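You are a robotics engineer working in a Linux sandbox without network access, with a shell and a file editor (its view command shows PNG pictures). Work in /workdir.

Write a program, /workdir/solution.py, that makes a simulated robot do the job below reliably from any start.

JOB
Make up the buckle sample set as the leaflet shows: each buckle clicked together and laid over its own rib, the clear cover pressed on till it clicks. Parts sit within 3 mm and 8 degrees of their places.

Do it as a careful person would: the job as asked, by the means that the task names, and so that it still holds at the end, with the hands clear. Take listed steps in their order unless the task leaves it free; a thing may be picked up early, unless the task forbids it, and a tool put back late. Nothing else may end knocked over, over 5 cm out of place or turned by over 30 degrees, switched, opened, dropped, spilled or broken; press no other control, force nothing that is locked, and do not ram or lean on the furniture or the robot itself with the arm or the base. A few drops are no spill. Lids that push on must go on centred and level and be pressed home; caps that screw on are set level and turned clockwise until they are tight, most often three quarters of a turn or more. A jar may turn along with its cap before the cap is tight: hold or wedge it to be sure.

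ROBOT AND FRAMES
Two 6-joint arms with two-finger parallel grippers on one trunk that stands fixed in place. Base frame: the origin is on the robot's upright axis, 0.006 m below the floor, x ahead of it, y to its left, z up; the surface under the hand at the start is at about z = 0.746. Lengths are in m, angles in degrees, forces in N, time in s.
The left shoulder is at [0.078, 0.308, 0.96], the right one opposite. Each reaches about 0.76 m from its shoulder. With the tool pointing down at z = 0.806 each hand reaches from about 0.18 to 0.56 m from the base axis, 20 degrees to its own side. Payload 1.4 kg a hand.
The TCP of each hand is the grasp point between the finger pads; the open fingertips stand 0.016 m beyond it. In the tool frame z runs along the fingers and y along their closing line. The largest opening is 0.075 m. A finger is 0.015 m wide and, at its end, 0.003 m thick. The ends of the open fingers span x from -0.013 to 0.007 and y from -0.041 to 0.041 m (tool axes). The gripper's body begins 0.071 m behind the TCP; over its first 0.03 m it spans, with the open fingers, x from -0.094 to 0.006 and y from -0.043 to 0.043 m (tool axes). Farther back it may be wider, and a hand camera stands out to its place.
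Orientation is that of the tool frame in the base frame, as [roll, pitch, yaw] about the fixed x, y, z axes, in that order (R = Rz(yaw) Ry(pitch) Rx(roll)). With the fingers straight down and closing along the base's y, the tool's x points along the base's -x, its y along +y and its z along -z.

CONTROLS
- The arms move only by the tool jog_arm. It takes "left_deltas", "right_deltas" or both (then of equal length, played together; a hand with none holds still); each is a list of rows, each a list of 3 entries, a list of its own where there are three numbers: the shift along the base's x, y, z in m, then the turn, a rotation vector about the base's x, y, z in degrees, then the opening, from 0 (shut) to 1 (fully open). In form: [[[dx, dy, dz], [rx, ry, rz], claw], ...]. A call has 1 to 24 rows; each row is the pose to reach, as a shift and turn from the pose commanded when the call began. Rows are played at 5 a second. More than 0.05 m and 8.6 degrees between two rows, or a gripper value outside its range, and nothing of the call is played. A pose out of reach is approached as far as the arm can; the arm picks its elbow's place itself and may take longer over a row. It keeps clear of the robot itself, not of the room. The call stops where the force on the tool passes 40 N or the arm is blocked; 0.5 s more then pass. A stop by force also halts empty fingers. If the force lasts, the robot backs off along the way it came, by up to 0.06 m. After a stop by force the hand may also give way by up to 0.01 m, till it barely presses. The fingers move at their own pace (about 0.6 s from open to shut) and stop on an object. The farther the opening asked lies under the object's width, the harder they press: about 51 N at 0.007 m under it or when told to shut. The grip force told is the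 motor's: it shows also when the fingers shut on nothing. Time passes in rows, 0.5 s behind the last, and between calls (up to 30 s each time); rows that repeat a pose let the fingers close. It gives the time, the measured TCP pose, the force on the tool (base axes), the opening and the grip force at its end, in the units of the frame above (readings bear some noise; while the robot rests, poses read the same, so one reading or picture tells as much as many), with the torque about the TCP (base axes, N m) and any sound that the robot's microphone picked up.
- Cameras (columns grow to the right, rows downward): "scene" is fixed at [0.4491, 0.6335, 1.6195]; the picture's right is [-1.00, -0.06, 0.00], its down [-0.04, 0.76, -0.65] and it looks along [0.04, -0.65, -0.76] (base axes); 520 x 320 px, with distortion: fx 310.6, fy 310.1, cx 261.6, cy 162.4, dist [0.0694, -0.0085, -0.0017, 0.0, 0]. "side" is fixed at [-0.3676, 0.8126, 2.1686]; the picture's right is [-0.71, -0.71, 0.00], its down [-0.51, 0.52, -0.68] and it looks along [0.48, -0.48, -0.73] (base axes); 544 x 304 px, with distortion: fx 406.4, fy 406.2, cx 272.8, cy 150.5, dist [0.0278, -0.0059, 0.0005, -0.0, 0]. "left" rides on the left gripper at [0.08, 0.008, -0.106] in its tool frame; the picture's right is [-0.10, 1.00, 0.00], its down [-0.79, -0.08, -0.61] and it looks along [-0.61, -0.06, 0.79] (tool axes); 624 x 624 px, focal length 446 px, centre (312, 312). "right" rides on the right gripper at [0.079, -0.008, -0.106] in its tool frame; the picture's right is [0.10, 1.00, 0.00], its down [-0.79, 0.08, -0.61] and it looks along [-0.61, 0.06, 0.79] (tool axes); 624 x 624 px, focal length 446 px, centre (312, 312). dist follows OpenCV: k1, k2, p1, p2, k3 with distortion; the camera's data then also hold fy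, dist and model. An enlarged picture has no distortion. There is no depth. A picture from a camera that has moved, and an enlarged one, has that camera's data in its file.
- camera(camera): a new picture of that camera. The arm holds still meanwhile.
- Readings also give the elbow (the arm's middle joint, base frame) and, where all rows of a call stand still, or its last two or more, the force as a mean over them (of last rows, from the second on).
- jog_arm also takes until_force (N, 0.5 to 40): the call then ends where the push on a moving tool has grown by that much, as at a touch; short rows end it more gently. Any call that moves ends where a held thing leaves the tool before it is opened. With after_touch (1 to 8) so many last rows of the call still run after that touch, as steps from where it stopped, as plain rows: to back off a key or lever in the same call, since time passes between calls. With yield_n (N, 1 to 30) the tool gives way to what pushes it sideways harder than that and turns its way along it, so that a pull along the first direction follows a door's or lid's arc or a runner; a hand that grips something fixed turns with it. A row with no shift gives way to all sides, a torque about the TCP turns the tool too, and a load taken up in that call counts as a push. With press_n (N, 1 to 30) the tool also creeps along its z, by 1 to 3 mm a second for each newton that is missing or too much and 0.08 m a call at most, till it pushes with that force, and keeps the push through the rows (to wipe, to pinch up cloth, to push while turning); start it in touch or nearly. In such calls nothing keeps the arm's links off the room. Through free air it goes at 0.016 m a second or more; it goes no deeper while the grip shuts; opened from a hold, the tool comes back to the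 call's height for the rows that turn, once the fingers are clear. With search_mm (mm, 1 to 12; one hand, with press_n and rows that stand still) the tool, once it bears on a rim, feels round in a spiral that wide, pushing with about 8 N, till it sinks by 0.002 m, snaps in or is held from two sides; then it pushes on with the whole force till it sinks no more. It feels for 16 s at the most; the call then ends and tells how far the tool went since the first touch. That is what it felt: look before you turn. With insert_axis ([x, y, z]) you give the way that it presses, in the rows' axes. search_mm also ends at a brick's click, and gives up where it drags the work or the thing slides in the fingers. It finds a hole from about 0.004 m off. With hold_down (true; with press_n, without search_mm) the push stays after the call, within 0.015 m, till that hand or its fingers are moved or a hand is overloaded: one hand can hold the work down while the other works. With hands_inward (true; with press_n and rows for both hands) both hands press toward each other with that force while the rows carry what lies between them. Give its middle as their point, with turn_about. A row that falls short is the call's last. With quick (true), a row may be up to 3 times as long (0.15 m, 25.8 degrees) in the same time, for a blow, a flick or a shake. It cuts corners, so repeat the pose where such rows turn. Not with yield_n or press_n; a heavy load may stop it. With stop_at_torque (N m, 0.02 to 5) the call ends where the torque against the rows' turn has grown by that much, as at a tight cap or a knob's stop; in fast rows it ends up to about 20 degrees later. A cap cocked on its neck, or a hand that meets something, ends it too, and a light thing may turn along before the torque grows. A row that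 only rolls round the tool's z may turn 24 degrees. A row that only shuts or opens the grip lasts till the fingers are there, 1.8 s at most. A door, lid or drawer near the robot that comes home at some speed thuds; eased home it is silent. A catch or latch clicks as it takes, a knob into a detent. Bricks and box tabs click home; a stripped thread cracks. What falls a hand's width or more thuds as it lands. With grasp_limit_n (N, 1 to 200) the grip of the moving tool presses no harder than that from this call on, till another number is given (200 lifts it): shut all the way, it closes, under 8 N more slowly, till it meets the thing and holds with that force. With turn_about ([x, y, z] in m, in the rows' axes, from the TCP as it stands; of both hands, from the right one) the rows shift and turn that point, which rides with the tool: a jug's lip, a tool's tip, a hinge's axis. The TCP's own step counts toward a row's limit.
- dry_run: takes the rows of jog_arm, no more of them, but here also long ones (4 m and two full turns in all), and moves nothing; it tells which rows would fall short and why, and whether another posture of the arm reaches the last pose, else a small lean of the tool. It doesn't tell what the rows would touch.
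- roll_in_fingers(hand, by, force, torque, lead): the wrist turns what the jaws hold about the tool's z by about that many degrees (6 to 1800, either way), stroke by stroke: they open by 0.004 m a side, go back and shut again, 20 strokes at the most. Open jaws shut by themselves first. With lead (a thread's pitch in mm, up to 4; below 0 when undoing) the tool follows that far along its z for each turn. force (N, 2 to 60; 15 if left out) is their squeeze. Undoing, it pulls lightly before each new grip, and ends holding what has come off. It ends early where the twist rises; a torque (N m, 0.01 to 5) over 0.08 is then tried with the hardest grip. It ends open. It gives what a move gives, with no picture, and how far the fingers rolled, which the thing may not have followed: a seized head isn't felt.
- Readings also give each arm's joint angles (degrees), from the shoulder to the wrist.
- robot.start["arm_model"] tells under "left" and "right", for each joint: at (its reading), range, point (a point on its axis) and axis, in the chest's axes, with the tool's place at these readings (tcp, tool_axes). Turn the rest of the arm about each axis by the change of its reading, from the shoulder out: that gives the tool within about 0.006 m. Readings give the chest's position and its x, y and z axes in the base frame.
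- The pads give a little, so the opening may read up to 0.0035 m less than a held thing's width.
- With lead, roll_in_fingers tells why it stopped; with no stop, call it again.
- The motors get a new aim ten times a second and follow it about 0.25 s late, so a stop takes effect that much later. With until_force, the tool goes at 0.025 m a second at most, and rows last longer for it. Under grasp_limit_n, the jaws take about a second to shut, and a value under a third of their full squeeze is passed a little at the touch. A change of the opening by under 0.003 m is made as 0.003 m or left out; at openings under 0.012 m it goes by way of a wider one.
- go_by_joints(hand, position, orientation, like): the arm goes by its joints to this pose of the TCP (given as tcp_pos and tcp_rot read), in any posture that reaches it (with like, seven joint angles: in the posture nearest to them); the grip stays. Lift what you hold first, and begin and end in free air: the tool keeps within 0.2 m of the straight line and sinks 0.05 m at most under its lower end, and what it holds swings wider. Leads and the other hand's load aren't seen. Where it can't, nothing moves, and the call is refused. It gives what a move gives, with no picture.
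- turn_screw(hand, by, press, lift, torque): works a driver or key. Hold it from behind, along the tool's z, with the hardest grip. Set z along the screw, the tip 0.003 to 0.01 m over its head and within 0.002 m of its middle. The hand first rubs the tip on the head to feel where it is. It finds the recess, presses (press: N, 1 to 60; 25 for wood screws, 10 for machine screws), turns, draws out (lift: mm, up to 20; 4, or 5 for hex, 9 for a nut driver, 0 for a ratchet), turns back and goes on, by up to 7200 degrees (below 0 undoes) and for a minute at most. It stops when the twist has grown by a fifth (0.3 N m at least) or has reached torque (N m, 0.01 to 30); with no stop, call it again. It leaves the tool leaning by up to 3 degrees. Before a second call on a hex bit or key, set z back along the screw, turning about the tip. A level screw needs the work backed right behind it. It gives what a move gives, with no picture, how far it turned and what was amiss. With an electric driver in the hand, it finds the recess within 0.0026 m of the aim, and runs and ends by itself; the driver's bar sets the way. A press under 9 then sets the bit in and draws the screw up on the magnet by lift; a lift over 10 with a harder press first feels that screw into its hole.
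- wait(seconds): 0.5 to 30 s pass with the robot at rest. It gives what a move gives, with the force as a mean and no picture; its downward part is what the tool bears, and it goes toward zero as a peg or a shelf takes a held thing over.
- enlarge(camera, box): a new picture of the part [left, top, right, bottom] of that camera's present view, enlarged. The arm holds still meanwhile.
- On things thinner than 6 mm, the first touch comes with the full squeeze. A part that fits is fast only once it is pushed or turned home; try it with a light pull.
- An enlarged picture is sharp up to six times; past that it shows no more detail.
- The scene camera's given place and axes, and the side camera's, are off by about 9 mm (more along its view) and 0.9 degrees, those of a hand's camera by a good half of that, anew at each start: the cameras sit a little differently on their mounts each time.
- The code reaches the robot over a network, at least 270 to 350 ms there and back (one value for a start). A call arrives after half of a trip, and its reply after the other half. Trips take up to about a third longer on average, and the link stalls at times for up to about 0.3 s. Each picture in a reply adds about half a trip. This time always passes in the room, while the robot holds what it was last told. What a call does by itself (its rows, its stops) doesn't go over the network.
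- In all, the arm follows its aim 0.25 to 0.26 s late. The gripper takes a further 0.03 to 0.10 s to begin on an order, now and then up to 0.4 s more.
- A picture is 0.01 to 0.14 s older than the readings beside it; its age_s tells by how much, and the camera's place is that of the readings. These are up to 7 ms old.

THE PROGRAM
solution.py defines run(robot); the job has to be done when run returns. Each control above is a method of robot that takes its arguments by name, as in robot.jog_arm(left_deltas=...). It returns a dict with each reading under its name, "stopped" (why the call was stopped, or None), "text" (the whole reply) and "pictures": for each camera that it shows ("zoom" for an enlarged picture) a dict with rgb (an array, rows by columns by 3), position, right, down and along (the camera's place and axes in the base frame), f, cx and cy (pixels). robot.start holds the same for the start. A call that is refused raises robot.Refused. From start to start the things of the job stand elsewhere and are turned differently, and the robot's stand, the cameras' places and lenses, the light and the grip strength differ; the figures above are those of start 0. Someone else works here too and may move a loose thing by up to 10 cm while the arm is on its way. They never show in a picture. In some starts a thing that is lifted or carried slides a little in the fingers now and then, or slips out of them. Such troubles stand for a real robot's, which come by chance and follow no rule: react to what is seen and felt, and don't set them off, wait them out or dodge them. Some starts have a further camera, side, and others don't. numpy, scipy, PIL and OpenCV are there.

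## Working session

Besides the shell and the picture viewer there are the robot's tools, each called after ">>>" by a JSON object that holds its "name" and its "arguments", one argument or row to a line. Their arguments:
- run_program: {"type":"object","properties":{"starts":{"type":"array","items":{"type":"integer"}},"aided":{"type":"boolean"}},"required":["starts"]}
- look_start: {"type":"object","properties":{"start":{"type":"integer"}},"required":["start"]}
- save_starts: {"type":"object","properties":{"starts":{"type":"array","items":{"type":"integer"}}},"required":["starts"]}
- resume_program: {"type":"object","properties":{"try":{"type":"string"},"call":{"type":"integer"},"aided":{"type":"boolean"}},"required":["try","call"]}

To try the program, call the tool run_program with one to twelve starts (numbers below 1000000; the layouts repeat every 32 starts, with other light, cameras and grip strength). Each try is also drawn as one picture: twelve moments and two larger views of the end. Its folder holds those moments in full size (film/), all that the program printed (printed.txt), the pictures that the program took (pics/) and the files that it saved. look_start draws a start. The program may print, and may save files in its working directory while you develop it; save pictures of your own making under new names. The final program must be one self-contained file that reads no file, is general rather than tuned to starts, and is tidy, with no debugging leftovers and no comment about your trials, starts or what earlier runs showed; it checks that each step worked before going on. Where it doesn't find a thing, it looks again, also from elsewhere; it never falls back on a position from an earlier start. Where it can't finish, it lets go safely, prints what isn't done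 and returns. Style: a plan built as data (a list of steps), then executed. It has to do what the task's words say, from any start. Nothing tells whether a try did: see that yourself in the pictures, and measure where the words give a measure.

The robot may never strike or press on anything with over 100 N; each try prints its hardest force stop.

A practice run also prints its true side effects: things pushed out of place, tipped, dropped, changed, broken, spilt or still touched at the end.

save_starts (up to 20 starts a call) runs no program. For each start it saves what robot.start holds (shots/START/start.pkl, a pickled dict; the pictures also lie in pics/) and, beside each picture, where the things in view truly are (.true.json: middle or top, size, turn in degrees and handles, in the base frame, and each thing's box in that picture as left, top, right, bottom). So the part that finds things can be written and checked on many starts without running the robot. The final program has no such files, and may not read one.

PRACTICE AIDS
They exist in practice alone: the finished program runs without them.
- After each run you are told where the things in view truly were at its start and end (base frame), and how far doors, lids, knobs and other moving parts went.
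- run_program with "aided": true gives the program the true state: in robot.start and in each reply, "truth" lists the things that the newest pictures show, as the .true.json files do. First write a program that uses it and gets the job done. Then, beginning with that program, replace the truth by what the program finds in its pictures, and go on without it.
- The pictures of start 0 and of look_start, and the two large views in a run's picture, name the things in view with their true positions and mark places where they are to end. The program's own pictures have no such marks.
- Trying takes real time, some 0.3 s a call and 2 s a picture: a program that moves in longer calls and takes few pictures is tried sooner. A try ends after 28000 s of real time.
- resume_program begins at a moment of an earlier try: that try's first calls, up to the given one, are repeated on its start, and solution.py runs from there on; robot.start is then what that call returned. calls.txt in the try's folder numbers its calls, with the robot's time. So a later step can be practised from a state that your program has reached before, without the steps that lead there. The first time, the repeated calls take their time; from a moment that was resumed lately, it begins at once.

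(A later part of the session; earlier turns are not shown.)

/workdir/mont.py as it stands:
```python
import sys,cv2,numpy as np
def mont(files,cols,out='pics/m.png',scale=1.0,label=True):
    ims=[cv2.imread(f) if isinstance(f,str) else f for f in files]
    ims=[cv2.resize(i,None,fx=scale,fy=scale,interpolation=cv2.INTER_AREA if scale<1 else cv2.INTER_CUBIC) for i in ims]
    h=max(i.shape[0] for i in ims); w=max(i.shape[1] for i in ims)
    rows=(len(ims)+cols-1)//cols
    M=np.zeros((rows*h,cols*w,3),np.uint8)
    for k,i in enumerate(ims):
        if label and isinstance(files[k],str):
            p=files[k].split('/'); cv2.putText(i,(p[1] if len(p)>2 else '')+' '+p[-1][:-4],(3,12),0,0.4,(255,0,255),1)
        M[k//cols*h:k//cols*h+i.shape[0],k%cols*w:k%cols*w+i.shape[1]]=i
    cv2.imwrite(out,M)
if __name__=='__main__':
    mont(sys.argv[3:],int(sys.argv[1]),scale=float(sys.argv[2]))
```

>>> {"name": "run_program", "arguments": {
  "starts": [39,40,41,42,43,44,45,46,47,48]
}}

```text
start 39: the program ran to its end; ended at 1037 s after 488 calls; force stops 0; side effects: none; picture: runs/037_start39/film.png
truly, at the start (base frame, m): grey sample base middle [0.345, -0.142, 0.76], turned 79.0 degrees; red buckle housing middle [0.54, 0.1, 0.753], turned -67.0 degrees; green buckle housing middle [0.568, 0.039, 0.754], turned -93.0 degrees; black buckle housing middle [0.407, 0.224, 0.755], turned -106.0 degrees; red buckle tongue middle [0.467, -0.322, 0.753], turned -130.0 degrees; green buckle tongue middle [0.61, -0.242, 0.754], turned -118.0 degrees; black buckle tongue middle [0.561, -0.341, 0.755], turned -62.0 degrees; clear sample cover middle [0.546, -0.105, 0.771], turned -168.0 degrees
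truly, at the end (base frame, m): grey sample base middle [0.375, -0.016, 0.76], turned -138.0 degrees; red buckle housing middle [0.437, 0.019, 0.765], turned -138.0 degrees; green buckle housing middle [0.393, -0.023, 0.766], turned -139.0 degrees; black buckle housing middle [0.343, -0.071, 0.767], turned -138.0 degrees; red buckle tongue middle [0.422, 0.035, 0.765], turned -138.0 degrees; green buckle tongue middle [0.379, -0.007, 0.766], turned -139.0 degrees; black buckle tongue middle [0.329, -0.055, 0.767], turned -138.0 degrees; clear sample cover middle [0.412, -0.043, 0.784], turned -138.0 degrees
[270] press the cover on: stopped in row 12 (right hand): the held thing left the tool; the commanded pose is now the measured one
[319] press the cover on: the cover is not where it was
[362] press the cover on: the cover is not where it was
[452] press the cover on: the cover is not where it was
[488] Not done: press the cover on

start 40: the program ran to its end; ended at 683 s after 286 calls; force stops 0; side effects: none; picture: runs/037_start40/film.png
truly, at the start (base frame, m): grey sample base middle [0.44, -0.09, 0.757], turned -16.0 degrees; red buckle housing middle [0.504, 0.087, 0.75], turned -106.0 degrees; green buckle housing middle [0.524, 0.157, 0.751], turned -130.0 degrees; black buckle housing middle [0.659, 0.091, 0.752], turned -89.0 degrees; red buckle tongue middle [0.354, -0.359, 0.75], turned -135.0 degrees; green buckle tongue middle [0.403, -0.25, 0.751], turned -103.0 degrees; black buckle tongue middle [0.594, -0.397, 0.752], turned -44.0 degrees; clear sample cover middle [0.626, -0.23, 0.768], turned 86.0 degrees
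truly, at the end (base frame, m): grey sample base middle [0.374, -0.014, 0.757], turned -139.0 degrees; red buckle housing middle [0.437, 0.019, 0.762], turned -139.0 degrees; green buckle housing middle [0.392, -0.022, 0.763], turned -140.0 degrees; black buckle housing middle [0.341, -0.069, 0.764], turned -139.0 degrees; red buckle tongue middle [0.423, 0.035, 0.762], turned -139.0 degrees; green buckle tongue middle [0.378, -0.005, 0.763], turned -140.0 degrees; black buckle tongue middle [0.327, -0.053, 0.764], turned -139.0 degrees; clear sample cover middle [0.374, -0.014, 0.772], turned 41.0 degrees
[286] The set is made up.

start 41: the program ran to its end; ended at 723 s after 312 calls; force stops 0; side effects: none; picture: runs/037_start41/film.png
truly, at the start (base frame, m): grey sample base middle [0.446, 0.019, 0.747], turned 95.0 degrees; red buckle housing middle [0.592, 0.156, 0.74], turned -79.0 degrees; green buckle housing middle [0.363, 0.197, 0.741], turned -101.0 degrees; black buckle housing middle [0.622, 0.368, 0.742], turned -111.0 degrees; red buckle tongue middle [0.421, -0.24, 0.74], turned -58.0 degrees; green buckle tongue middle [0.415, -0.142, 0.741], turned -88.0 degrees; black buckle tongue middle [0.629, -0.386, 0.742], turned -70.0 degrees; clear sample cover middle [0.63, -0.061, 0.758], turned -90.0 degrees
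truly, at the end (base frame, m): grey sample base middle [0.376, -0.002, 0.747], turned -131.0 degrees; red buckle housing middle [0.433, 0.04, 0.752], turned -131.0 degrees; green buckle housing middle [0.396, -0.007, 0.753], turned -131.0 degrees; black buckle housing middle [0.353, -0.061, 0.754], turned -131.0 degrees; red buckle tongue middle [0.417, 0.054, 0.752], turned -131.0 degrees; green buckle tongue middle [0.379, 0.007, 0.753], turned -131.0 degrees; black buckle tongue middle [0.337, -0.047, 0.754], turned -131.0 degrees; clear sample cover middle [0.376, -0.002, 0.762], turned 49.0 degrees
[312] The set is made up.

start 42: the program ran to its end; ended at 734 s after 303 calls; force stops 0; side effects: none; picture: runs/037_start42/film.png
truly, at the start (base frame, m): grey sample base middle [0.422, 0.003, 0.749], turned -180.0 degrees; red buckle housing middle [0.504, 0.175, 0.743], turned -63.0 degrees; green buckle housing middle [0.427, 0.162, 0.743], turned -113.0 degrees; black buckle housing middle [0.426, 0.323, 0.744], turned -72.0 degrees; red buckle tongue middle [0.497, -0.259, 0.743], turned -113.0 degrees; green buckle tongue middle [0.538, -0.159, 0.743], turned -78.0 degrees; black buckle tongue middle [0.696, -0.339, 0.744], turned -86.0 degrees; clear sample cover middle [0.648, -0.147, 0.76], turned -94.0 degrees
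truly, at the end (base frame, m): grey sample base middle [0.391, -0.023, 0.749], turned -140.0 degrees; red buckle housing middle [0.455, 0.009, 0.755], turned -140.0 degrees; green buckle housing middle [0.41, -0.031, 0.755], turned -140.0 degrees; black buckle housing middle [0.359, -0.078, 0.756], turned -140.0 degrees; red buckle tongue middle [0.441, 0.025, 0.755], turned -140.0 degrees; green buckle tongue middle [0.396, -0.015, 0.755], turned -140.0 degrees; black buckle tongue middle [0.345, -0.061, 0.756], turned -140.0 degrees; clear sample cover middle [0.391, -0.023, 0.764], turned 40.0 degrees
[303] The set is made up.

start 43: the program ran to its end; ended at 720 s after 306 calls; force stops 0; side effects: none; picture: runs/037_start43/film.png
truly, at the start (base frame, m): grey sample base middle [0.491, -0.078, 0.749], turned -11.0 degrees; red buckle housing middle [0.529, 0.106, 0.742], turned -59.0 degrees; green buckle housing middle [0.452, 0.201, 0.743], turned -96.0 degrees; black buckle housing middle [0.588, 0.261, 0.744], turned -77.0 degrees; red buckle tongue middle [0.435, -0.271, 0.742], turned -75.0 degrees; green buckle tongue middle [0.686, -0.24, 0.743], turned -120.0 degrees; black buckle tongue middle [0.661, -0.41, 0.744], turned -110.0 degrees; clear sample cover middle [0.68, -0.039, 0.76], turned -84.0 degrees
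truly, at the end (base frame, m): grey sample base middle [0.378, -0.001, 0.749], turned -132.0 degrees; red buckle housing middle [0.437, 0.039, 0.754], turned -132.0 degrees; green buckle housing middle [0.398, -0.007, 0.755], turned -132.0 degrees; black buckle housing middle [0.353, -0.06, 0.756], turned -132.0 degrees; red buckle tongue middle [0.421, 0.053, 0.754], turned -132.0 degrees; green buckle tongue middle [0.382, 0.007, 0.755], turned -132.0 degrees; black buckle tongue middle [0.337, -0.046, 0.756], turned -132.0 degrees; clear sample cover middle [0.378, -0.001, 0.764], turned 48.0 degrees
[306] The set is made up.

start 44: the program ran to its end; ended at 444 s after 210 calls; force stops 0; side effects: none; picture: runs/037_start44/film.png
truly, at the start (base frame, m): grey sample base middle [0.474, -0.076, 0.751], turned 150.0 degrees; red buckle housing middle [0.409, 0.083, 0.745], turned -79.0 degrees; green buckle housing middle [0.499, 0.235, 0.745], turned -138.0 degrees; black buckle housing middle [0.634, 0.263, 0.746], turned -98.0 degrees; red buckle tongue middle [0.459, -0.33, 0.745], turned -110.0 degrees; green buckle tongue middle [0.525, -0.239, 0.745], turned -105.0 degrees; black buckle tongue middle [0.487, -0.447, 0.746], turned -109.0 degrees; clear sample cover middle [0.681, 0.04, 0.762], turned -95.0 degrees
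truly, at the end (base frame, m): grey sample base middle [0.366, 0.011, 0.751], turned -132.0 degrees; red buckle housing middle [0.466, 0.138, 0.745], turned -132.0 degrees; green buckle housing middle [0.499, 0.235, 0.745], turned -138.0 degrees; black buckle housing middle [0.634, 0.263, 0.746], turned -98.0 degrees; red buckle tongue middle [0.459, -0.33, 0.745], turned -110.0 degrees; green buckle tongue middle [0.525, -0.239, 0.745], turned -105.0 degrees; black buckle tongue middle [0.487, -0.447, 0.746], turned -109.0 degrees; clear sample cover middle [0.681, 0.04, 0.762], turned -95.0 degrees
[134] lay the red housing over its rib: the left hand does not come to its place
[160] lay the red housing over its rib: the left hand does not come to its place
[203] lay the red housing over its rib: the left hand does not come to its place
[210] Not done: lay the red housing over its rib; lay the green housing over its rib; lay the black housing over its rib; line up the red tongue; push the r

start 45: the program ran to its end; ended at 701 s after 293 calls; force stops 0; side effects: none; picture: runs/037_start45/film.png
truly, at the start (base frame, m): grey sample base middle [0.333, 0.021, 0.756], turned 59.0 degrees; red buckle housing middle [0.483, 0.131, 0.749], turned -63.0 degrees; green buckle housing middle [0.418, 0.196, 0.75], turned -74.0 degrees; black buckle housing middle [0.639, 0.261, 0.751], turned -103.0 degrees; red buckle tongue middle [0.525, -0.206, 0.749], turned -90.0 degrees; green buckle tongue middle [0.418, -0.209, 0.75], turned -50.0 degrees; black buckle tongue middle [0.605, -0.363, 0.751], turned -95.0 degrees; clear sample cover middle [0.59, -0.045, 0.767], turned 87.0 degrees
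truly, at the end (base frame, m): grey sample base middle [0.367, -0.009, 0.756], turned -136.0 degrees; red buckle housing middle [0.428, 0.027, 0.761], turned -136.0 degrees; green buckle housing middle [0.386, -0.016, 0.762], turned -137.0 degrees; black buckle housing middle [0.338, -0.066, 0.763], turned -136.0 degrees; red buckle tongue middle [0.413, 0.042, 0.761], turned -136.0 degrees; green buckle tongue middle [0.371, -0.001, 0.762], turned -137.0 degrees; black buckle tongue middle [0.323, -0.051, 0.763], turned -136.0 degrees; clear sample cover middle [0.367, -0.009, 0.771], turned -136.0 degrees
[242] press the cover on: stopped in row 11 (right hand): the held thing left the tool; the commanded pose is now the measured one
[293] The set is made up.

start 46: the program ran to its end; ended at 709 s after 293 calls; force stops 0; side effects: none; picture: runs/037_start46/film.png
truly, at the start (base frame, m): grey sample base middle [0.456, -0.085, 0.758], turned -129.0 degrees; red buckle housing middle [0.542, 0.062, 0.751], turned -107.0 degrees; green buckle housing middle [0.655, 0.057, 0.752], turned -96.0 degrees; black buckle housing middle [0.451, 0.105, 0.753], turned -105.0 degrees; red buckle tongue middle [0.411, -0.393, 0.751], turned -103.0 degrees; green buckle tongue middle [0.446, -0.313, 0.752], turned -79.0 degrees; black buckle tongue middle [0.543, -0.462, 0.753], turned -51.0 degrees; clear sample cover middle [0.631, -0.252, 0.769], turned -92.0 degrees
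truly, at the end (base frame, m): grey sample base middle [0.355, -0.033, 0.758], turned -143.0 degrees; red buckle housing middle [0.42, -0.004, 0.763], turned -144.0 degrees; green buckle housing middle [0.373, -0.042, 0.764], turned -145.0 degrees; black buckle housing middle [0.319, -0.085, 0.765], turned -144.0 degrees; red buckle tongue middle [0.408, 0.013, 0.763], turned -144.0 degrees; green buckle tongue middle [0.361, -0.024, 0.764], turned -145.0 degrees; black buckle tongue middle [0.307, -0.068, 0.765], turned -144.0 degrees; clear sample cover middle [0.355, -0.033, 0.773], turned -143.0 degrees
[293] The set is made up.

start 47: the program ran to its end; ended at 688 s after 294 calls; force stops 0; side effects: none; picture: runs/037_start47/film.png
truly, at the start (base frame, m): grey sample base middle [0.431, -0.115, 0.761], turned 140.0 degrees; red buckle housing middle [0.483, 0.027, 0.755], turned -59.0 degrees; green buckle housing middle [0.575, 0.145, 0.755], turned -87.0 degrees; black buckle housing middle [0.461, 0.104, 0.756], turned -101.0 degrees; red buckle tongue middle [0.611, -0.338, 0.755], turned -77.0 degrees; green buckle tongue middle [0.532, -0.318, 0.755], turned -90.0 degrees; black buckle tongue middle [0.569, -0.503, 0.756], turned -58.0 degrees; clear sample cover middle [0.654, -0.145, 0.772], turned -99.0 degrees
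truly, at the end (base frame, m): grey sample base middle [0.352, -0.038, 0.761], turned -145.0 degrees; red buckle housing middle [0.418, -0.011, 0.767], turned -145.0 degrees; green buckle housing middle [0.37, -0.047, 0.767], turned -146.0 degrees; black buckle housing middle [0.315, -0.089, 0.768], turned -145.0 degrees; red buckle tongue middle [0.406, 0.006, 0.767], turned -145.0 degrees; green buckle tongue middle [0.358, -0.03, 0.767], turned -146.0 degrees; black buckle tongue middle [0.302, -0.071, 0.768], turned -145.0 degrees; clear sample cover middle [0.352, -0.038, 0.777], turned -145.0 degrees
[294] The set is made up.

start 48: the program ran to its end; ended at 316 s after 108 calls; force stops 0; side effects: none; picture: runs/037_start48/film.png
truly, at the start (base frame, m): grey sample base middle [0.414, -0.1, 0.749], turned 41.0 degrees; red buckle housing middle [0.465, 0.06, 0.742], turned -110.0 degrees; green buckle housing middle [0.548, 0.149, 0.743], turned -91.0 degrees; black buckle housing middle [0.606, 0.229, 0.744], turned -52.0 degrees; red buckle tongue middle [0.605, -0.356, 0.742], turned -65.0 degrees; green buckle tongue middle [0.489, -0.287, 0.743], turned -122.0 degrees; black buckle tongue middle [0.582, -0.441, 0.744], turned -88.0 degrees; clear sample cover middle [0.613, -0.063, 0.76], turned -87.0 degrees
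truly, at the end (base frame, m): grey sample base middle [0.414, -0.1, 0.749], turned 41.0 degrees; red buckle housing middle [0.465, 0.06, 0.742], turned -110.0 degrees; green buckle housing middle [0.548, 0.149, 0.743], turned -91.0 degrees; black buckle housing middle [0.606, 0.229, 0.744], turned -52.0 degrees; red buckle tongue middle [0.605, -0.356, 0.742], turned -65.0 degrees; green buckle tongue middle [0.489, -0.287, 0.743], turned -122.0 degrees; black buckle tongue middle [0.582, -0.441, 0.744], turned -88.0 degrees; clear sample cover middle [0.613, -0.063, 0.76], turned -87.0 degrees
[27] calibrate the arms: too few views show the base
[52] calibrate the arms: too few views show the base
[77] calibrate the arms: too few views show the base
[102] calibrate the arms: too few views show the base
[108] Not done: calibrate the arms; map the table; find the parts; draw the base near; lay the red housing over its rib; lay the green housing over its rib;
```

```bash
cd /workdir; cp -r src old/src_0600; head -40 runs/037_start48/log.txt; echo ------; grep -n "" runs/037_start44/log.txt | sed -n 1,200p | tail -80 | cut -c1-200
```

```text
[  0    0] STEP find the base cpu 1
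[  8   12]     search v002 base [414. -92. 744.] 0.96 508
[  8   12]   spot v002 missing []
[  8   12]     base [417.6 -95.2  -0.3  41.4   0.2]
[  8   12] STEP calibrate the arms cpu 2
[ 11   23]   fit_base v003 base:0.75/480 [ 420. -112.  741.   -2.   -0.   40.]
[ 13   29]   fit_base v004 base:0.95/493 [ 419. -113.  746.   -2.   -2.   40.]
[ 15   35]   fit_base v005 base:0.97/457 [ 421. -108.  741.   -2.   -3.   41.]
[ 17   41]   fit_base v006 base:0.98/466 [ 422. -111.  744.   -2.   -3.   40.]
[ 21   54]   fit_base v007 base:0.97/441 [ 406. -106.  730.   -0.    4.   44.]
[ 23   60]   fit_base v008 base:0.99/555 [ 405. -103.  740.    1.    4.   44.]
[ 25   66]   fit_base v009 base:0.54/280 [ 391. -120.  743.   -2.    4.   43.]
[ 27   74]   fit_base v010 base:0.73/380 [ 418. -114.  749.   -4.    3.   44.]
[ 27   74] !! calibrate the arms: too few views show the base
[ 27   74] STEP let go safely cpu 8
[ 29   80] STEP find the base cpu 8
[ 33   88]     search v012 base [414. -92. 744.] 0.95 508
[ 33   88]   spot v012 missing []
[ 33   88]     base [417.6 -95.2  -0.3  41.4   0.2]
[ 33   88] STEP calibrate the arms cpu 9
[ 36   99]   fit_base v013 base:0.88/478 [ 421. -111.  745.   -2.   -2.   40.]
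[ 38  105]   fit_base v014 base:1.00/451 [ 419. -113.  747.   -2.   -2.   40.]
[ 40  111]   fit_base v015 base:0.97/455 [ 421. -108.  742.   -2.   -3.   41.]
[ 42  117]   fit_base v016 base:0.97/455 [ 421. -110.  742.   -2.   -3.   40.]
[ 46  130]   fit_base v017 base:0.98/441 [ 406. -106.  730.   -0.    4.   44.]
[ 48  136]   fit_base v018 base:0.99/555 [ 404. -102.  741.    1.    4.   44.]
[ 50  142]   fit_base v019 base:0.56/297 [ 411. -117.  728.   -2.   -1. -136.]
[ 52  150]   fit_base v020 base:0.72/380 [ 419. -114.  749.   -4.    3.   44.]
[ 52  150] !! calibrate the arms: too few views show the base
[ 52  150] STEP let go safely cpu 16
[ 54  156] STEP find the base cpu 16
[ 58  164]     search v022 base [414. -92. 744.] 0.97 508
[ 58  164]   spot v022 missing []
[ 58  164]     base [417.6 -95.2  -0.3  41.4   0.2]
[ 58  164] STEP calibrate the arms cpu 17
[ 61  175]   fit_base v023 base:0.90/468 [ 421. -111.  745.   -2.   -2.   40.]
[ 63  181]   fit_base v024 base:1.00/450 [ 419. -114.  747.   -2.   -2.   40.]
[ 65  187]   fit_base v025 base:0.97/456 [ 422. -108.  741.   -2.   -3.   41.]
[ 67  192]   fit_base v026 base:0.98/459 [ 422. -110.  742.   -2.   -3.   40.]
[ 71  206]   fit_base v027 base:0.96/443 [ 406. -106.  730.   -0.    4.   44.]
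------
44:[ 49   82]     search v030 cover [502. 644. 742.] 0.25 253
45:[ 50   82]     search v031 cover [586. 572. 742.] 0.27 305
46:[ 51   82]     search v032 cover [238. 512. 742.] 0.27 258
47:[ 52   82]     search v033 cover [150. 344. 742.] 0.37 200
48:[ 52   82]   spot v033 missing ['red housing', 'cover']
49:[ 54   82]     search v035 red housing [402.  80. 742.] 1.0 162
50:[ 54   82]     search v035 red tongue [402.  80. 742.] 0.44 236
51:[ 55   82]     search v036 cover [678.  32. 742.] 0.97 320
52:[ 55   82]   spot v036 missing []
53:[ 55   82]     base [467.2 -85.3   0.  149.7   0. ]
54:[ 55   82]     red housing [402.4  79.    1.6 -79.8   0.9]
55:[ 55   82]     green housing [ 491.6  224.2   -0.5 -137.3    1. ]
56:[ 55   82]     black housing [625.2 250.5  -2.5 -98.8   2.1]
57:[ 55   82]     red tongue [ 452.4 -341.3   -0.8 -109.8    1.1]
58:[ 55   82]     green tongue [ 518.7 -249.6   -1.1 -105.3    0.9]
59:[ 55   82]     black tongue [ 480.6 -457.9   -0.7 -109.2    0.6]
60:[ 55   82]     cover [676.9  33.8   1.   84.8   0.7]
61:[ 55   82] STEP draw the base near cpu 19
62:[ 55   82]   choose red housing ('left', 'yaw', 90, 'x', 0, 'tilt', 0, 58.0, array([330., 146., -80.]))
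63:[ 57  113]   locate l v037 red housing:1.00/162 [410.8  71.   -0.3 -80.2   1.6]
64:[ 60  122]   land [-3.43  2.83 -2.49] [-0.22  0.64 -0.18] F [ 0.   0.4 -1.5]
65:[ 61  124]    grip 33.2
66:[ 62  124]   take width 33.2 34
67:[ 67  138]   choose base ('right', 'yaw', 180, 'x', -9, 'tilt', 0, 28.7, None)
68:[ 70  147]   locate r v039 base:0.99/368 [465.8 -85.4   0.4 149.8   0.1]
69:[ 73  156]   land [-2.73  1.47 -0.54] [0.05 0.15 0.1 ] F [-2.1 -0.7 -0.2]
70:[ 74  158]    grip 4.4
71:[ 75  158]   take width 4.4 4.7
72:[ 81  173]   locate r v041 base:0.87/320 [ 363.5    1.1    2.9 -134.7    0.2]
73:[ 81  173] STEP lay the red housing over its rib cpu 22
74:[ 81  173]   choose red housing ('left', 'yaw', 90, 'x', 0, 'tilt', 0, 58.0, None)
75:[ 85  185]   locate l v042 red housing:0.94/146 [346.8 152.3  -0.1 -80.1   0.4]
76:[ 87  192]   land [-1.51  1.09 -0.71] [-0.03  0.3  -0.32] F [ 0.8  0.  -0.6]
77:[ 88  194]    grip 33.2
78:[ 89  194]   take width 33.2 34
79:[ 91  199]   watch v044 base:0.78/198 red housing:1.00/128 seat[-1.05  1.71 26.37  1.2   0.43  0.75] B [ 367.6   -1.8   -0.6 -135.     0.4]
80:[ 99  216]   watch v045 base:0.98/202 red housing:1.00/124 seat[-0.64  3.69 17.13  1.8   0.18  0.23] B [ 367.8   -1.7    0.4 -134.9    0.8]
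81:[101  219]   watch v046 base:0.97/203 red housing:1.00/125 seat[-0.53  2.8  17.41  1.48  0.27  0.28] B [ 367.7   -1.8    0.3 -134.9    0.8]
82:[103  222]   watch v047 base:0.98/210 red housing:1.00/109 seat[ 0.19 -0.06  2.55 -0.8  -0.08 -0.8 ] B [ 365.3   -0.3    0.2 -133.9    0.7]
83:[105  225]   watch v048 base:0.98/224 red housing:1.00/109 seat[ 0.15 -0.06  1.38 -1.08 -0.03 -0.96] B [ 364.8    0.2    0.3 -133.7    0.7]
84:[109  233]   locate l v049 base:0.82/211 red housing:0.99/139 seat[ 0.69 -1.55  4.15 -0.43  0.21 -0.73]
85:[109  233] STEP lay the red housing over its rib cpu 24
86:[109  233]   choose red housing ('left', 'yaw', 90, 'x', 0, 'tilt', 0, 58.0, None)
87:[111  236]   locate l v050 base:0.88/300 red housing:0.99/134 seat[ 1.03 -3.59  7.65  0.02  0.1  -0.78]
88:[114  245]   land [ 0.43 -0.12  1.31] [ 0.59 -0.36 -0.12] F [0.  0.1 0.3]
89:[115  247]    grip 33.0
90:[116  247]   take width 33.0 34
91:[118  250]   watch v052 base:0.82/194 red housing:1.00/126 seat[-0.71  5.18 22.14  0.97  0.15 -0.33] B [ 368.3   -1.7   -7.6 -133.2    0.4]
92:[120  254]   watch v053 base:0.72/209 red housing:1.00/125 seat[-0.26  2.32 19.67 -0.21  0.09 -0.28] B [ 368.8   -1.8   -9.7 -133.2    0.4]
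93:[122  257]   watch v054 base:0.72/221 red housing:1.00/125 seat[ 0.15  0.42 22.88 -0.68  0.14 -0.27] B [ 370.3   -2.5  -11.5 -133.2    0.3]
94:[134  283] !! lay the red housing over its rib: the left hand does not come to its place
95:[134  283] STEP let go safely cpu 26
96:[135  285]    grip 33.0
97:[140  298] STEP lay the red housing over its rib cpu 26
98:[140  298]   choose red housing ('left', 'yaw', 90, 'x', 0, 'tilt', 0, 58.0, None)
99:[142  300]   locate l v055 red housing:1.00/144 [ 469.   126.2   -0.2 -132.4    0.5]
100:[144  306]   land [-1.89  0.83 -0.68] [0.21 0.24 0.28] F [-0.3 -0.8  0.1]
101:[145  308]    grip 33.0
102:[146  308]   take width 33.0 34
103:[148  312]   watch v057 base:0.72/228 red housing:1.00/126 seat[-0.39  3.13 21.97  0.64 -0.07  0.07] B [ 371.4   -3.   -11.4 -133.2    0.4]
104:[160  338] !! lay the red housing over its rib: the left hand does not come to its place
105:[160  338] STEP let go safely cpu 27
106:[161  339]    grip 33.0
107:[166  352] STEP lay the red housing over its rib cpu 27
108:[166  352]   choose red housing ('left', 'yaw', 90, 'x', 0, 'tilt', 0, 58.0, None)
109:[168  354]   locate l v058 red housing:0.98/153 [ 467.9  125.8   -0.3 -132.4    0.5]
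110:[170  360]   land [-0.13  1.53  1.58] [ 0.14  0.03 -0.13] F [-2.1  0.8  0.4]
111:[171  362]    grip 33.0
112:[172  362]   take width 33.0 34
113:[174  366]   watch v060 base:0.82/199 red housing:1.00/125 seat[ 0.29  4.94 22.98  1.11 -0.11  0.38] B [ 371.1   -2.7  -11.7 -133.3    0.2]
114:[185  389]   watch v061 base:0.80/198 red housing:1.00/126 seat[-1.22  5.7  22.35  1.03 -0.06 -0.3 ] B [ 371.    -3.2  -11.4 -133.2    0.2]
115:[187  392]   watch v062 base:0.82/195 red housing:1.00/127 seat[-0.57  5.6  22.61  0.74 -0.02  0.15] B [ 370.9   -2.9  -11.3 -133.2    0.2]
116:[189  396]   watch v063 base:0.80/197 red housing:1.00/127 seat[-0.63  5.42 22.49 -0.18 -0.14  0.17] B [ 369.9   -2.8  -12.6 -133.3    0.2]
117:[191  399]   watch v064 base:0.80/196 red housing:1.00/127 seat[-0.7   5.35 22.44 -0.18 -0.12  0.11] B [ 370.5   -3.1  -11.4 -133.2    0.2]
118:[203  424] !! lay the red housing over its rib: the left hand does not come to its place
119:[203  424] STEP let go safely cpu 28
120:[204  426]    grip 33.0
121:[209  439] STEP take the hands away cpu 28
122:[210  444] !! Not done: lay the red housing over its rib; lay the green housing over its rib; lay the black housing over its rib; line up the red tongue; push the red tongue in; click the red buck
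123:[210  444] END real 478 cpu 29
```

```bash
cd /workdir && sed -n '/STEP press the cover/,$p' runs/037_start39/log.txt | grep -v search | cut -c1-200 | head -90; echo -----; sed -n '/STEP press the cover/,$p' runs/037_start45/log.txt | grep -v search | cut -c1-200 | head -50
```

```text
[249  593] STEP press the cover on cpu 38
[249  593]   choose cover ('right', 'yaw', 0, 'x', 0, 'tilt', 16, 37.5, array([500., -90.,  44.]))
[251  598]   locate r v082 cover:0.92/190 [551.6 -87.5  -0.4  13.8   0.5]
[254  606]   land [-2.55  1.38  0.99] [ 0.32 -0.1  -0.33] F [1.1 0.7 0.5]
[255  608]    grip 13.3
[256  608]   take width 13.3 13.5
[261  622]   choose cover ('right', 'yaw', 270, 'x', 0, 'tilt', 0, 71.6, None)
[264  628]   locate r v084 cover:0.98/234 [499.8 -92.5  -0.8  44.4   0.4]
[267  637]   land [-2.37  0.72 -1.01] [ 0.45 -0.23 -0.3 ] F [-1.2 -1.  -0.3]
[268  639]    grip 47.3
[269  639]   take width 47.3 47.6
[270  644]    < jog_arm ['stopped in row 12 (right hand): the held thing left the tool; the commanded pose is now the measured one']
[270  644] !! press the cover on: stopped in row 12 (right hand): the held thing left the tool; the commanded pose is now the measured one
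[270  644] STEP let go safely cpu 38
[271  646]    grip 0.0
[273  650] STEP find the parts cpu 38
[282  659]   spot v091 missing ['cover']
[289  659]   spot v098 missing ['cover']
[293  675]   spot v101 missing ['cover']
[302  685]   spot v108 missing ['cover']
[307  701]   spot v111 missing []
[307  701]     base [ 373.2   -6.4    1.3 -135.7    0.6]
[307  701]     red housing seat[-0.5   0.7  -0.   -0.   -0.   -0.04]
[307  701]     green housing seat[-0.47  0.64 -0.   -0.   -0.   -0.14]
[307  701]     black housing seat[-0.79  0.33 -0.   -0.   -0.   -0.77]
[307  701]     red tongue seat[ 0.   27.6   0.24  0.5  -0.   -0.  ]
[307  701]     green tongue seat[ 0.   31.6   0.28  0.5  -0.   -0.  ]
[307  701]     black tongue seat[ 0.   36.6   0.32  0.5   0.   -0.  ]
[307  701]     cover seat[-24.74  20.11   6.35  -1.19  -0.16  89.45]
[307  701] STEP press the cover on cpu 49
[307  701]   choose cover ('right', 'yaw', 270, 'x', 0, 'tilt', 0, 71.6, None)
[313  714]   spot v115 missing []
[313  714]   locate r v115 cover:0.72/101 seat[-32.85 -34.84   6.63  -4.45  -0.74  -0.11]
[313  714]   take width 74.8 47.6
[313  714]   choose cover ('right', 'yaw', 90, 'x', 0, 'tilt', 0, 71.6, None)
[319  726]   spot v120 missing ['cover']
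[319  726]   locate r v120 cover:0.34/176 seat[-32.85 -34.84   6.63  -4.45  -0.74  -0.11]
[319  726]   take width 74.8 47.6
[319  726] !! press the cover on: the cover is not where it was
[319  726] STEP let go safely cpu 55
[321  736] STEP find the parts cpu 55
[329  745]   spot v126 missing ['cover']
[336  745]   spot v133 missing ['cover']
[342  761]   spot v138 missing ['cover']
[351  774]   spot v145 missing ['cover']
[357  790]   spot v149 missing []
[357  790]     base [ 371.    -5.5    0.7 -136.5    0.4]
[357  790]     red housing seat[-0.5   0.7  -0.   -0.   -0.   -0.04]
[357  790]     green housing seat[-0.47  0.64 -0.   -0.   -0.   -0.14]
[357  790]     black housing seat[-0.79  0.33 -0.   -0.   -0.   -0.77]
[357  790]     red tongue seat[ 0.   27.6   0.24  0.5  -0.   -0.  ]
[357  790]     green tongue seat[-0.   31.6   0.28  0.5  -0.   -0.  ]
[357  790]     black tongue seat[ 0.   36.6   0.32  0.5   0.   -0.  ]
[357  790]     cover seat[ 26.53 -15.11   2.18  -1.49   4.47 -88.3 ]
[357  790] STEP press the cover on cpu 67
[357  790]   choose cover ('right', 'yaw', 270, 'x', 0, 'tilt', 0, 71.6, None)
[362  804]   spot v152 missing ['cover']
[362  804]   locate r v152 cover:0.39/122 seat[ 26.53 -15.11   2.18  -1.49   4.47 -88.3 ]
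[362  804]   take width 74.8 47.6
[362  804] !! press the cover on: the cover is not where it was
[362  804] STEP let go safely cpu 70
[364  813] STEP find the parts cpu 70
[371  818]   spot v158 missing ['cover']
[378  818]   spot v165 missing ['cover']
[385  834]   spot v171 missing ['cover']
[394  847]   spot v178 missing ['cover']
[400  863]   spot v182 missing ['cover']
[407  877]   spot v187 missing ['cover']
[412  891]   spot v190 missing ['cover']
[421  902]   spot v197 missing ['cover']
[430  917]   spot v204 missing ['cover']
[439  933]   spot v211 missing ['cover']
[444  951]   spot v213 missing []
[444  951]     base [ 372.6   -4.6    1.  -136.4    0.2]
[444  951]     red housing seat[-0.5   0.7  -0.   -0.   -0.   -0.04]
[444  951]     green housing seat[-0.47  0.64 -0.   -0.   -0.   -0.14]
[444  951]     black housing seat[-0.79  0.33 -0.   -0.   -0.   -0.77]
[444  951]     red tongue seat[ 0.   27.6   0.24  0.5   0.   -0.  ]
[444  951]     green tongue seat[-0.   31.6   0.28  0.5  -0.   -0.  ]
[444  951]     black tongue seat[ 0.   36.6   0.32  0.5   0.   -0.  ]
[444  951]     cover seat[ 10.9  -48.49   2.75   4.98   0.32  -0.32]
[444  951] STEP press the cover on cpu 95
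[444  951]   choose cover ('right', 'yaw', 90, 'x', 0, 'tilt', 0, 71.6, None)
[452  967]   spot v218 missing ['cover']
[452  967]   locate r v218 cover:0.47/142 seat[ 10.9  -48.49   2.75   4.98   0.32  -0.32]
[452  967]   take width 74.8 47.6
[452  967] !! press the cover on: the cover is not where it was
[452  967] STEP let go safely cpu 98
[454  978] STEP find the parts cpu 98
[462  987]   spot v224 missing ['cover']
-----
[233  547] STEP press the cover on cpu 37
[233  547]   choose cover ('right', 'yaw', 270, 'x', 0, 'tilt', 32, 71.6, array([530., -60.,  44.]))
[235  552]   locate r v075 cover:0.97/237 [598.7 -50.6  -0.3  87.2   0.3]
[239  562]   land [-1.    2.08  1.  ] [ 0.02 -0.13 -0.33] F [-0.2 -1.4  0.1]
[240  564]    grip 47.4
[241  564]   take width 47.4 47.6
[242  569]    < jog_arm ['stopped in row 11 (right hand): the held thing left the tool; the commanded pose is now the measured one']
[242  569] !! press the cover on: stopped in row 11 (right hand): the held thing left the tool; the commanded pose is now the measured one
[242  569] STEP let go safely cpu 38
[243  571]    grip 0.0
[245  575] STEP find the parts cpu 38
[251  585]   spot v078 missing []
[251  585]     base [ 373.2  -17.7   -0.4 -135.7    0.3]
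[251  585]     red housing seat[-0.03  0.54 -0.   -0.   -0.    0.35]
[251  585]     green housing seat[-0.73  0.53 -0.   -0.   -0.   -0.07]
[251  585]     black housing seat[ 0.26  0.34  0.   -0.   -0.   -0.32]
[251  585]     red tongue seat[ 0.   27.6   0.24  0.5   0.    0.  ]
[251  585]     green tongue seat[ 0.   31.6   0.28  0.5  -0.   -0.  ]
[251  585]     black tongue seat[ 0.   36.6   0.32  0.5   0.   -0.  ]
[251  585]     cover [572.  -47.6  -3.5  77.9   0.3]
[251  585] STEP press the cover on cpu 39
[251  585]   choose cover ('right', 'yaw', 270, 'x', 0, 'tilt', 28, 71.6, array([530., -60.,  44.]))
[254  593]   locate r v079 cover:0.98/239 [573.  -50.   -0.5  77.    0.1]
[257  602]   land [-2.09  0.69 -2.56] [ 0.25 -0.01  0.05] F [-1.1 -1.4 -0.4]
[258  604]    grip 47.4
[259  604]   take width 47.4 47.6
[264  618]   choose cover ('right', 'yaw', 90, 'x', 0, 'tilt', 0, 71.6, None)
[267  628]   locate r v081 cover:0.97/232 [524.7 -55.6  -0.7  44.3   0.5]
[269  634]   land [-0.85 -0.77  1.02] [-0.44  0.21 -0.02] F [-2.6 -2.1 -0.3]
[270  636]    grip 47.4
[271  636]   take width 47.4 47.6
[275  650]   watch v083 ?:0.97/216 cover:0.97/142 seat[-10.79   2.39  22.1    2.12   3.09   0.46] B [ 372.4  -17.5   -0.3 -135.9    0.3]
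[282  666]   watch v084 ?:0.98/215 cover:0.97/141 seat[-9.73  1.41 27.74  1.19  3.14 -0.12] B [ 372.9  -17.5   -0.7 -135.9    0.3]
[284  671]   watch v085 ?:0.97/219 cover:0.96/94 seat[ 0.38  0.43  0.61  0.68 -0.35  0.02] B [ 370.8  -18.1   -0.5 -135.9    0.2]
[286  681]    < jog_arm ['heard: snap']
[290  692] STEP take the hands away cpu 43
[293  701] !! The set is made up.
[293  701] END real 724 cpu 43
```

```bash
cd /workdir && python3 mont.py 3 0.9 runs/037_start48/v003.jpg runs/037_start48/v009.jpg runs/037_start48/v010.jpg runs/037_start44/v049.jpg runs/037_start44/v050.jpg runs/037_start44/v054.jpg
```

```text
(no output)
```

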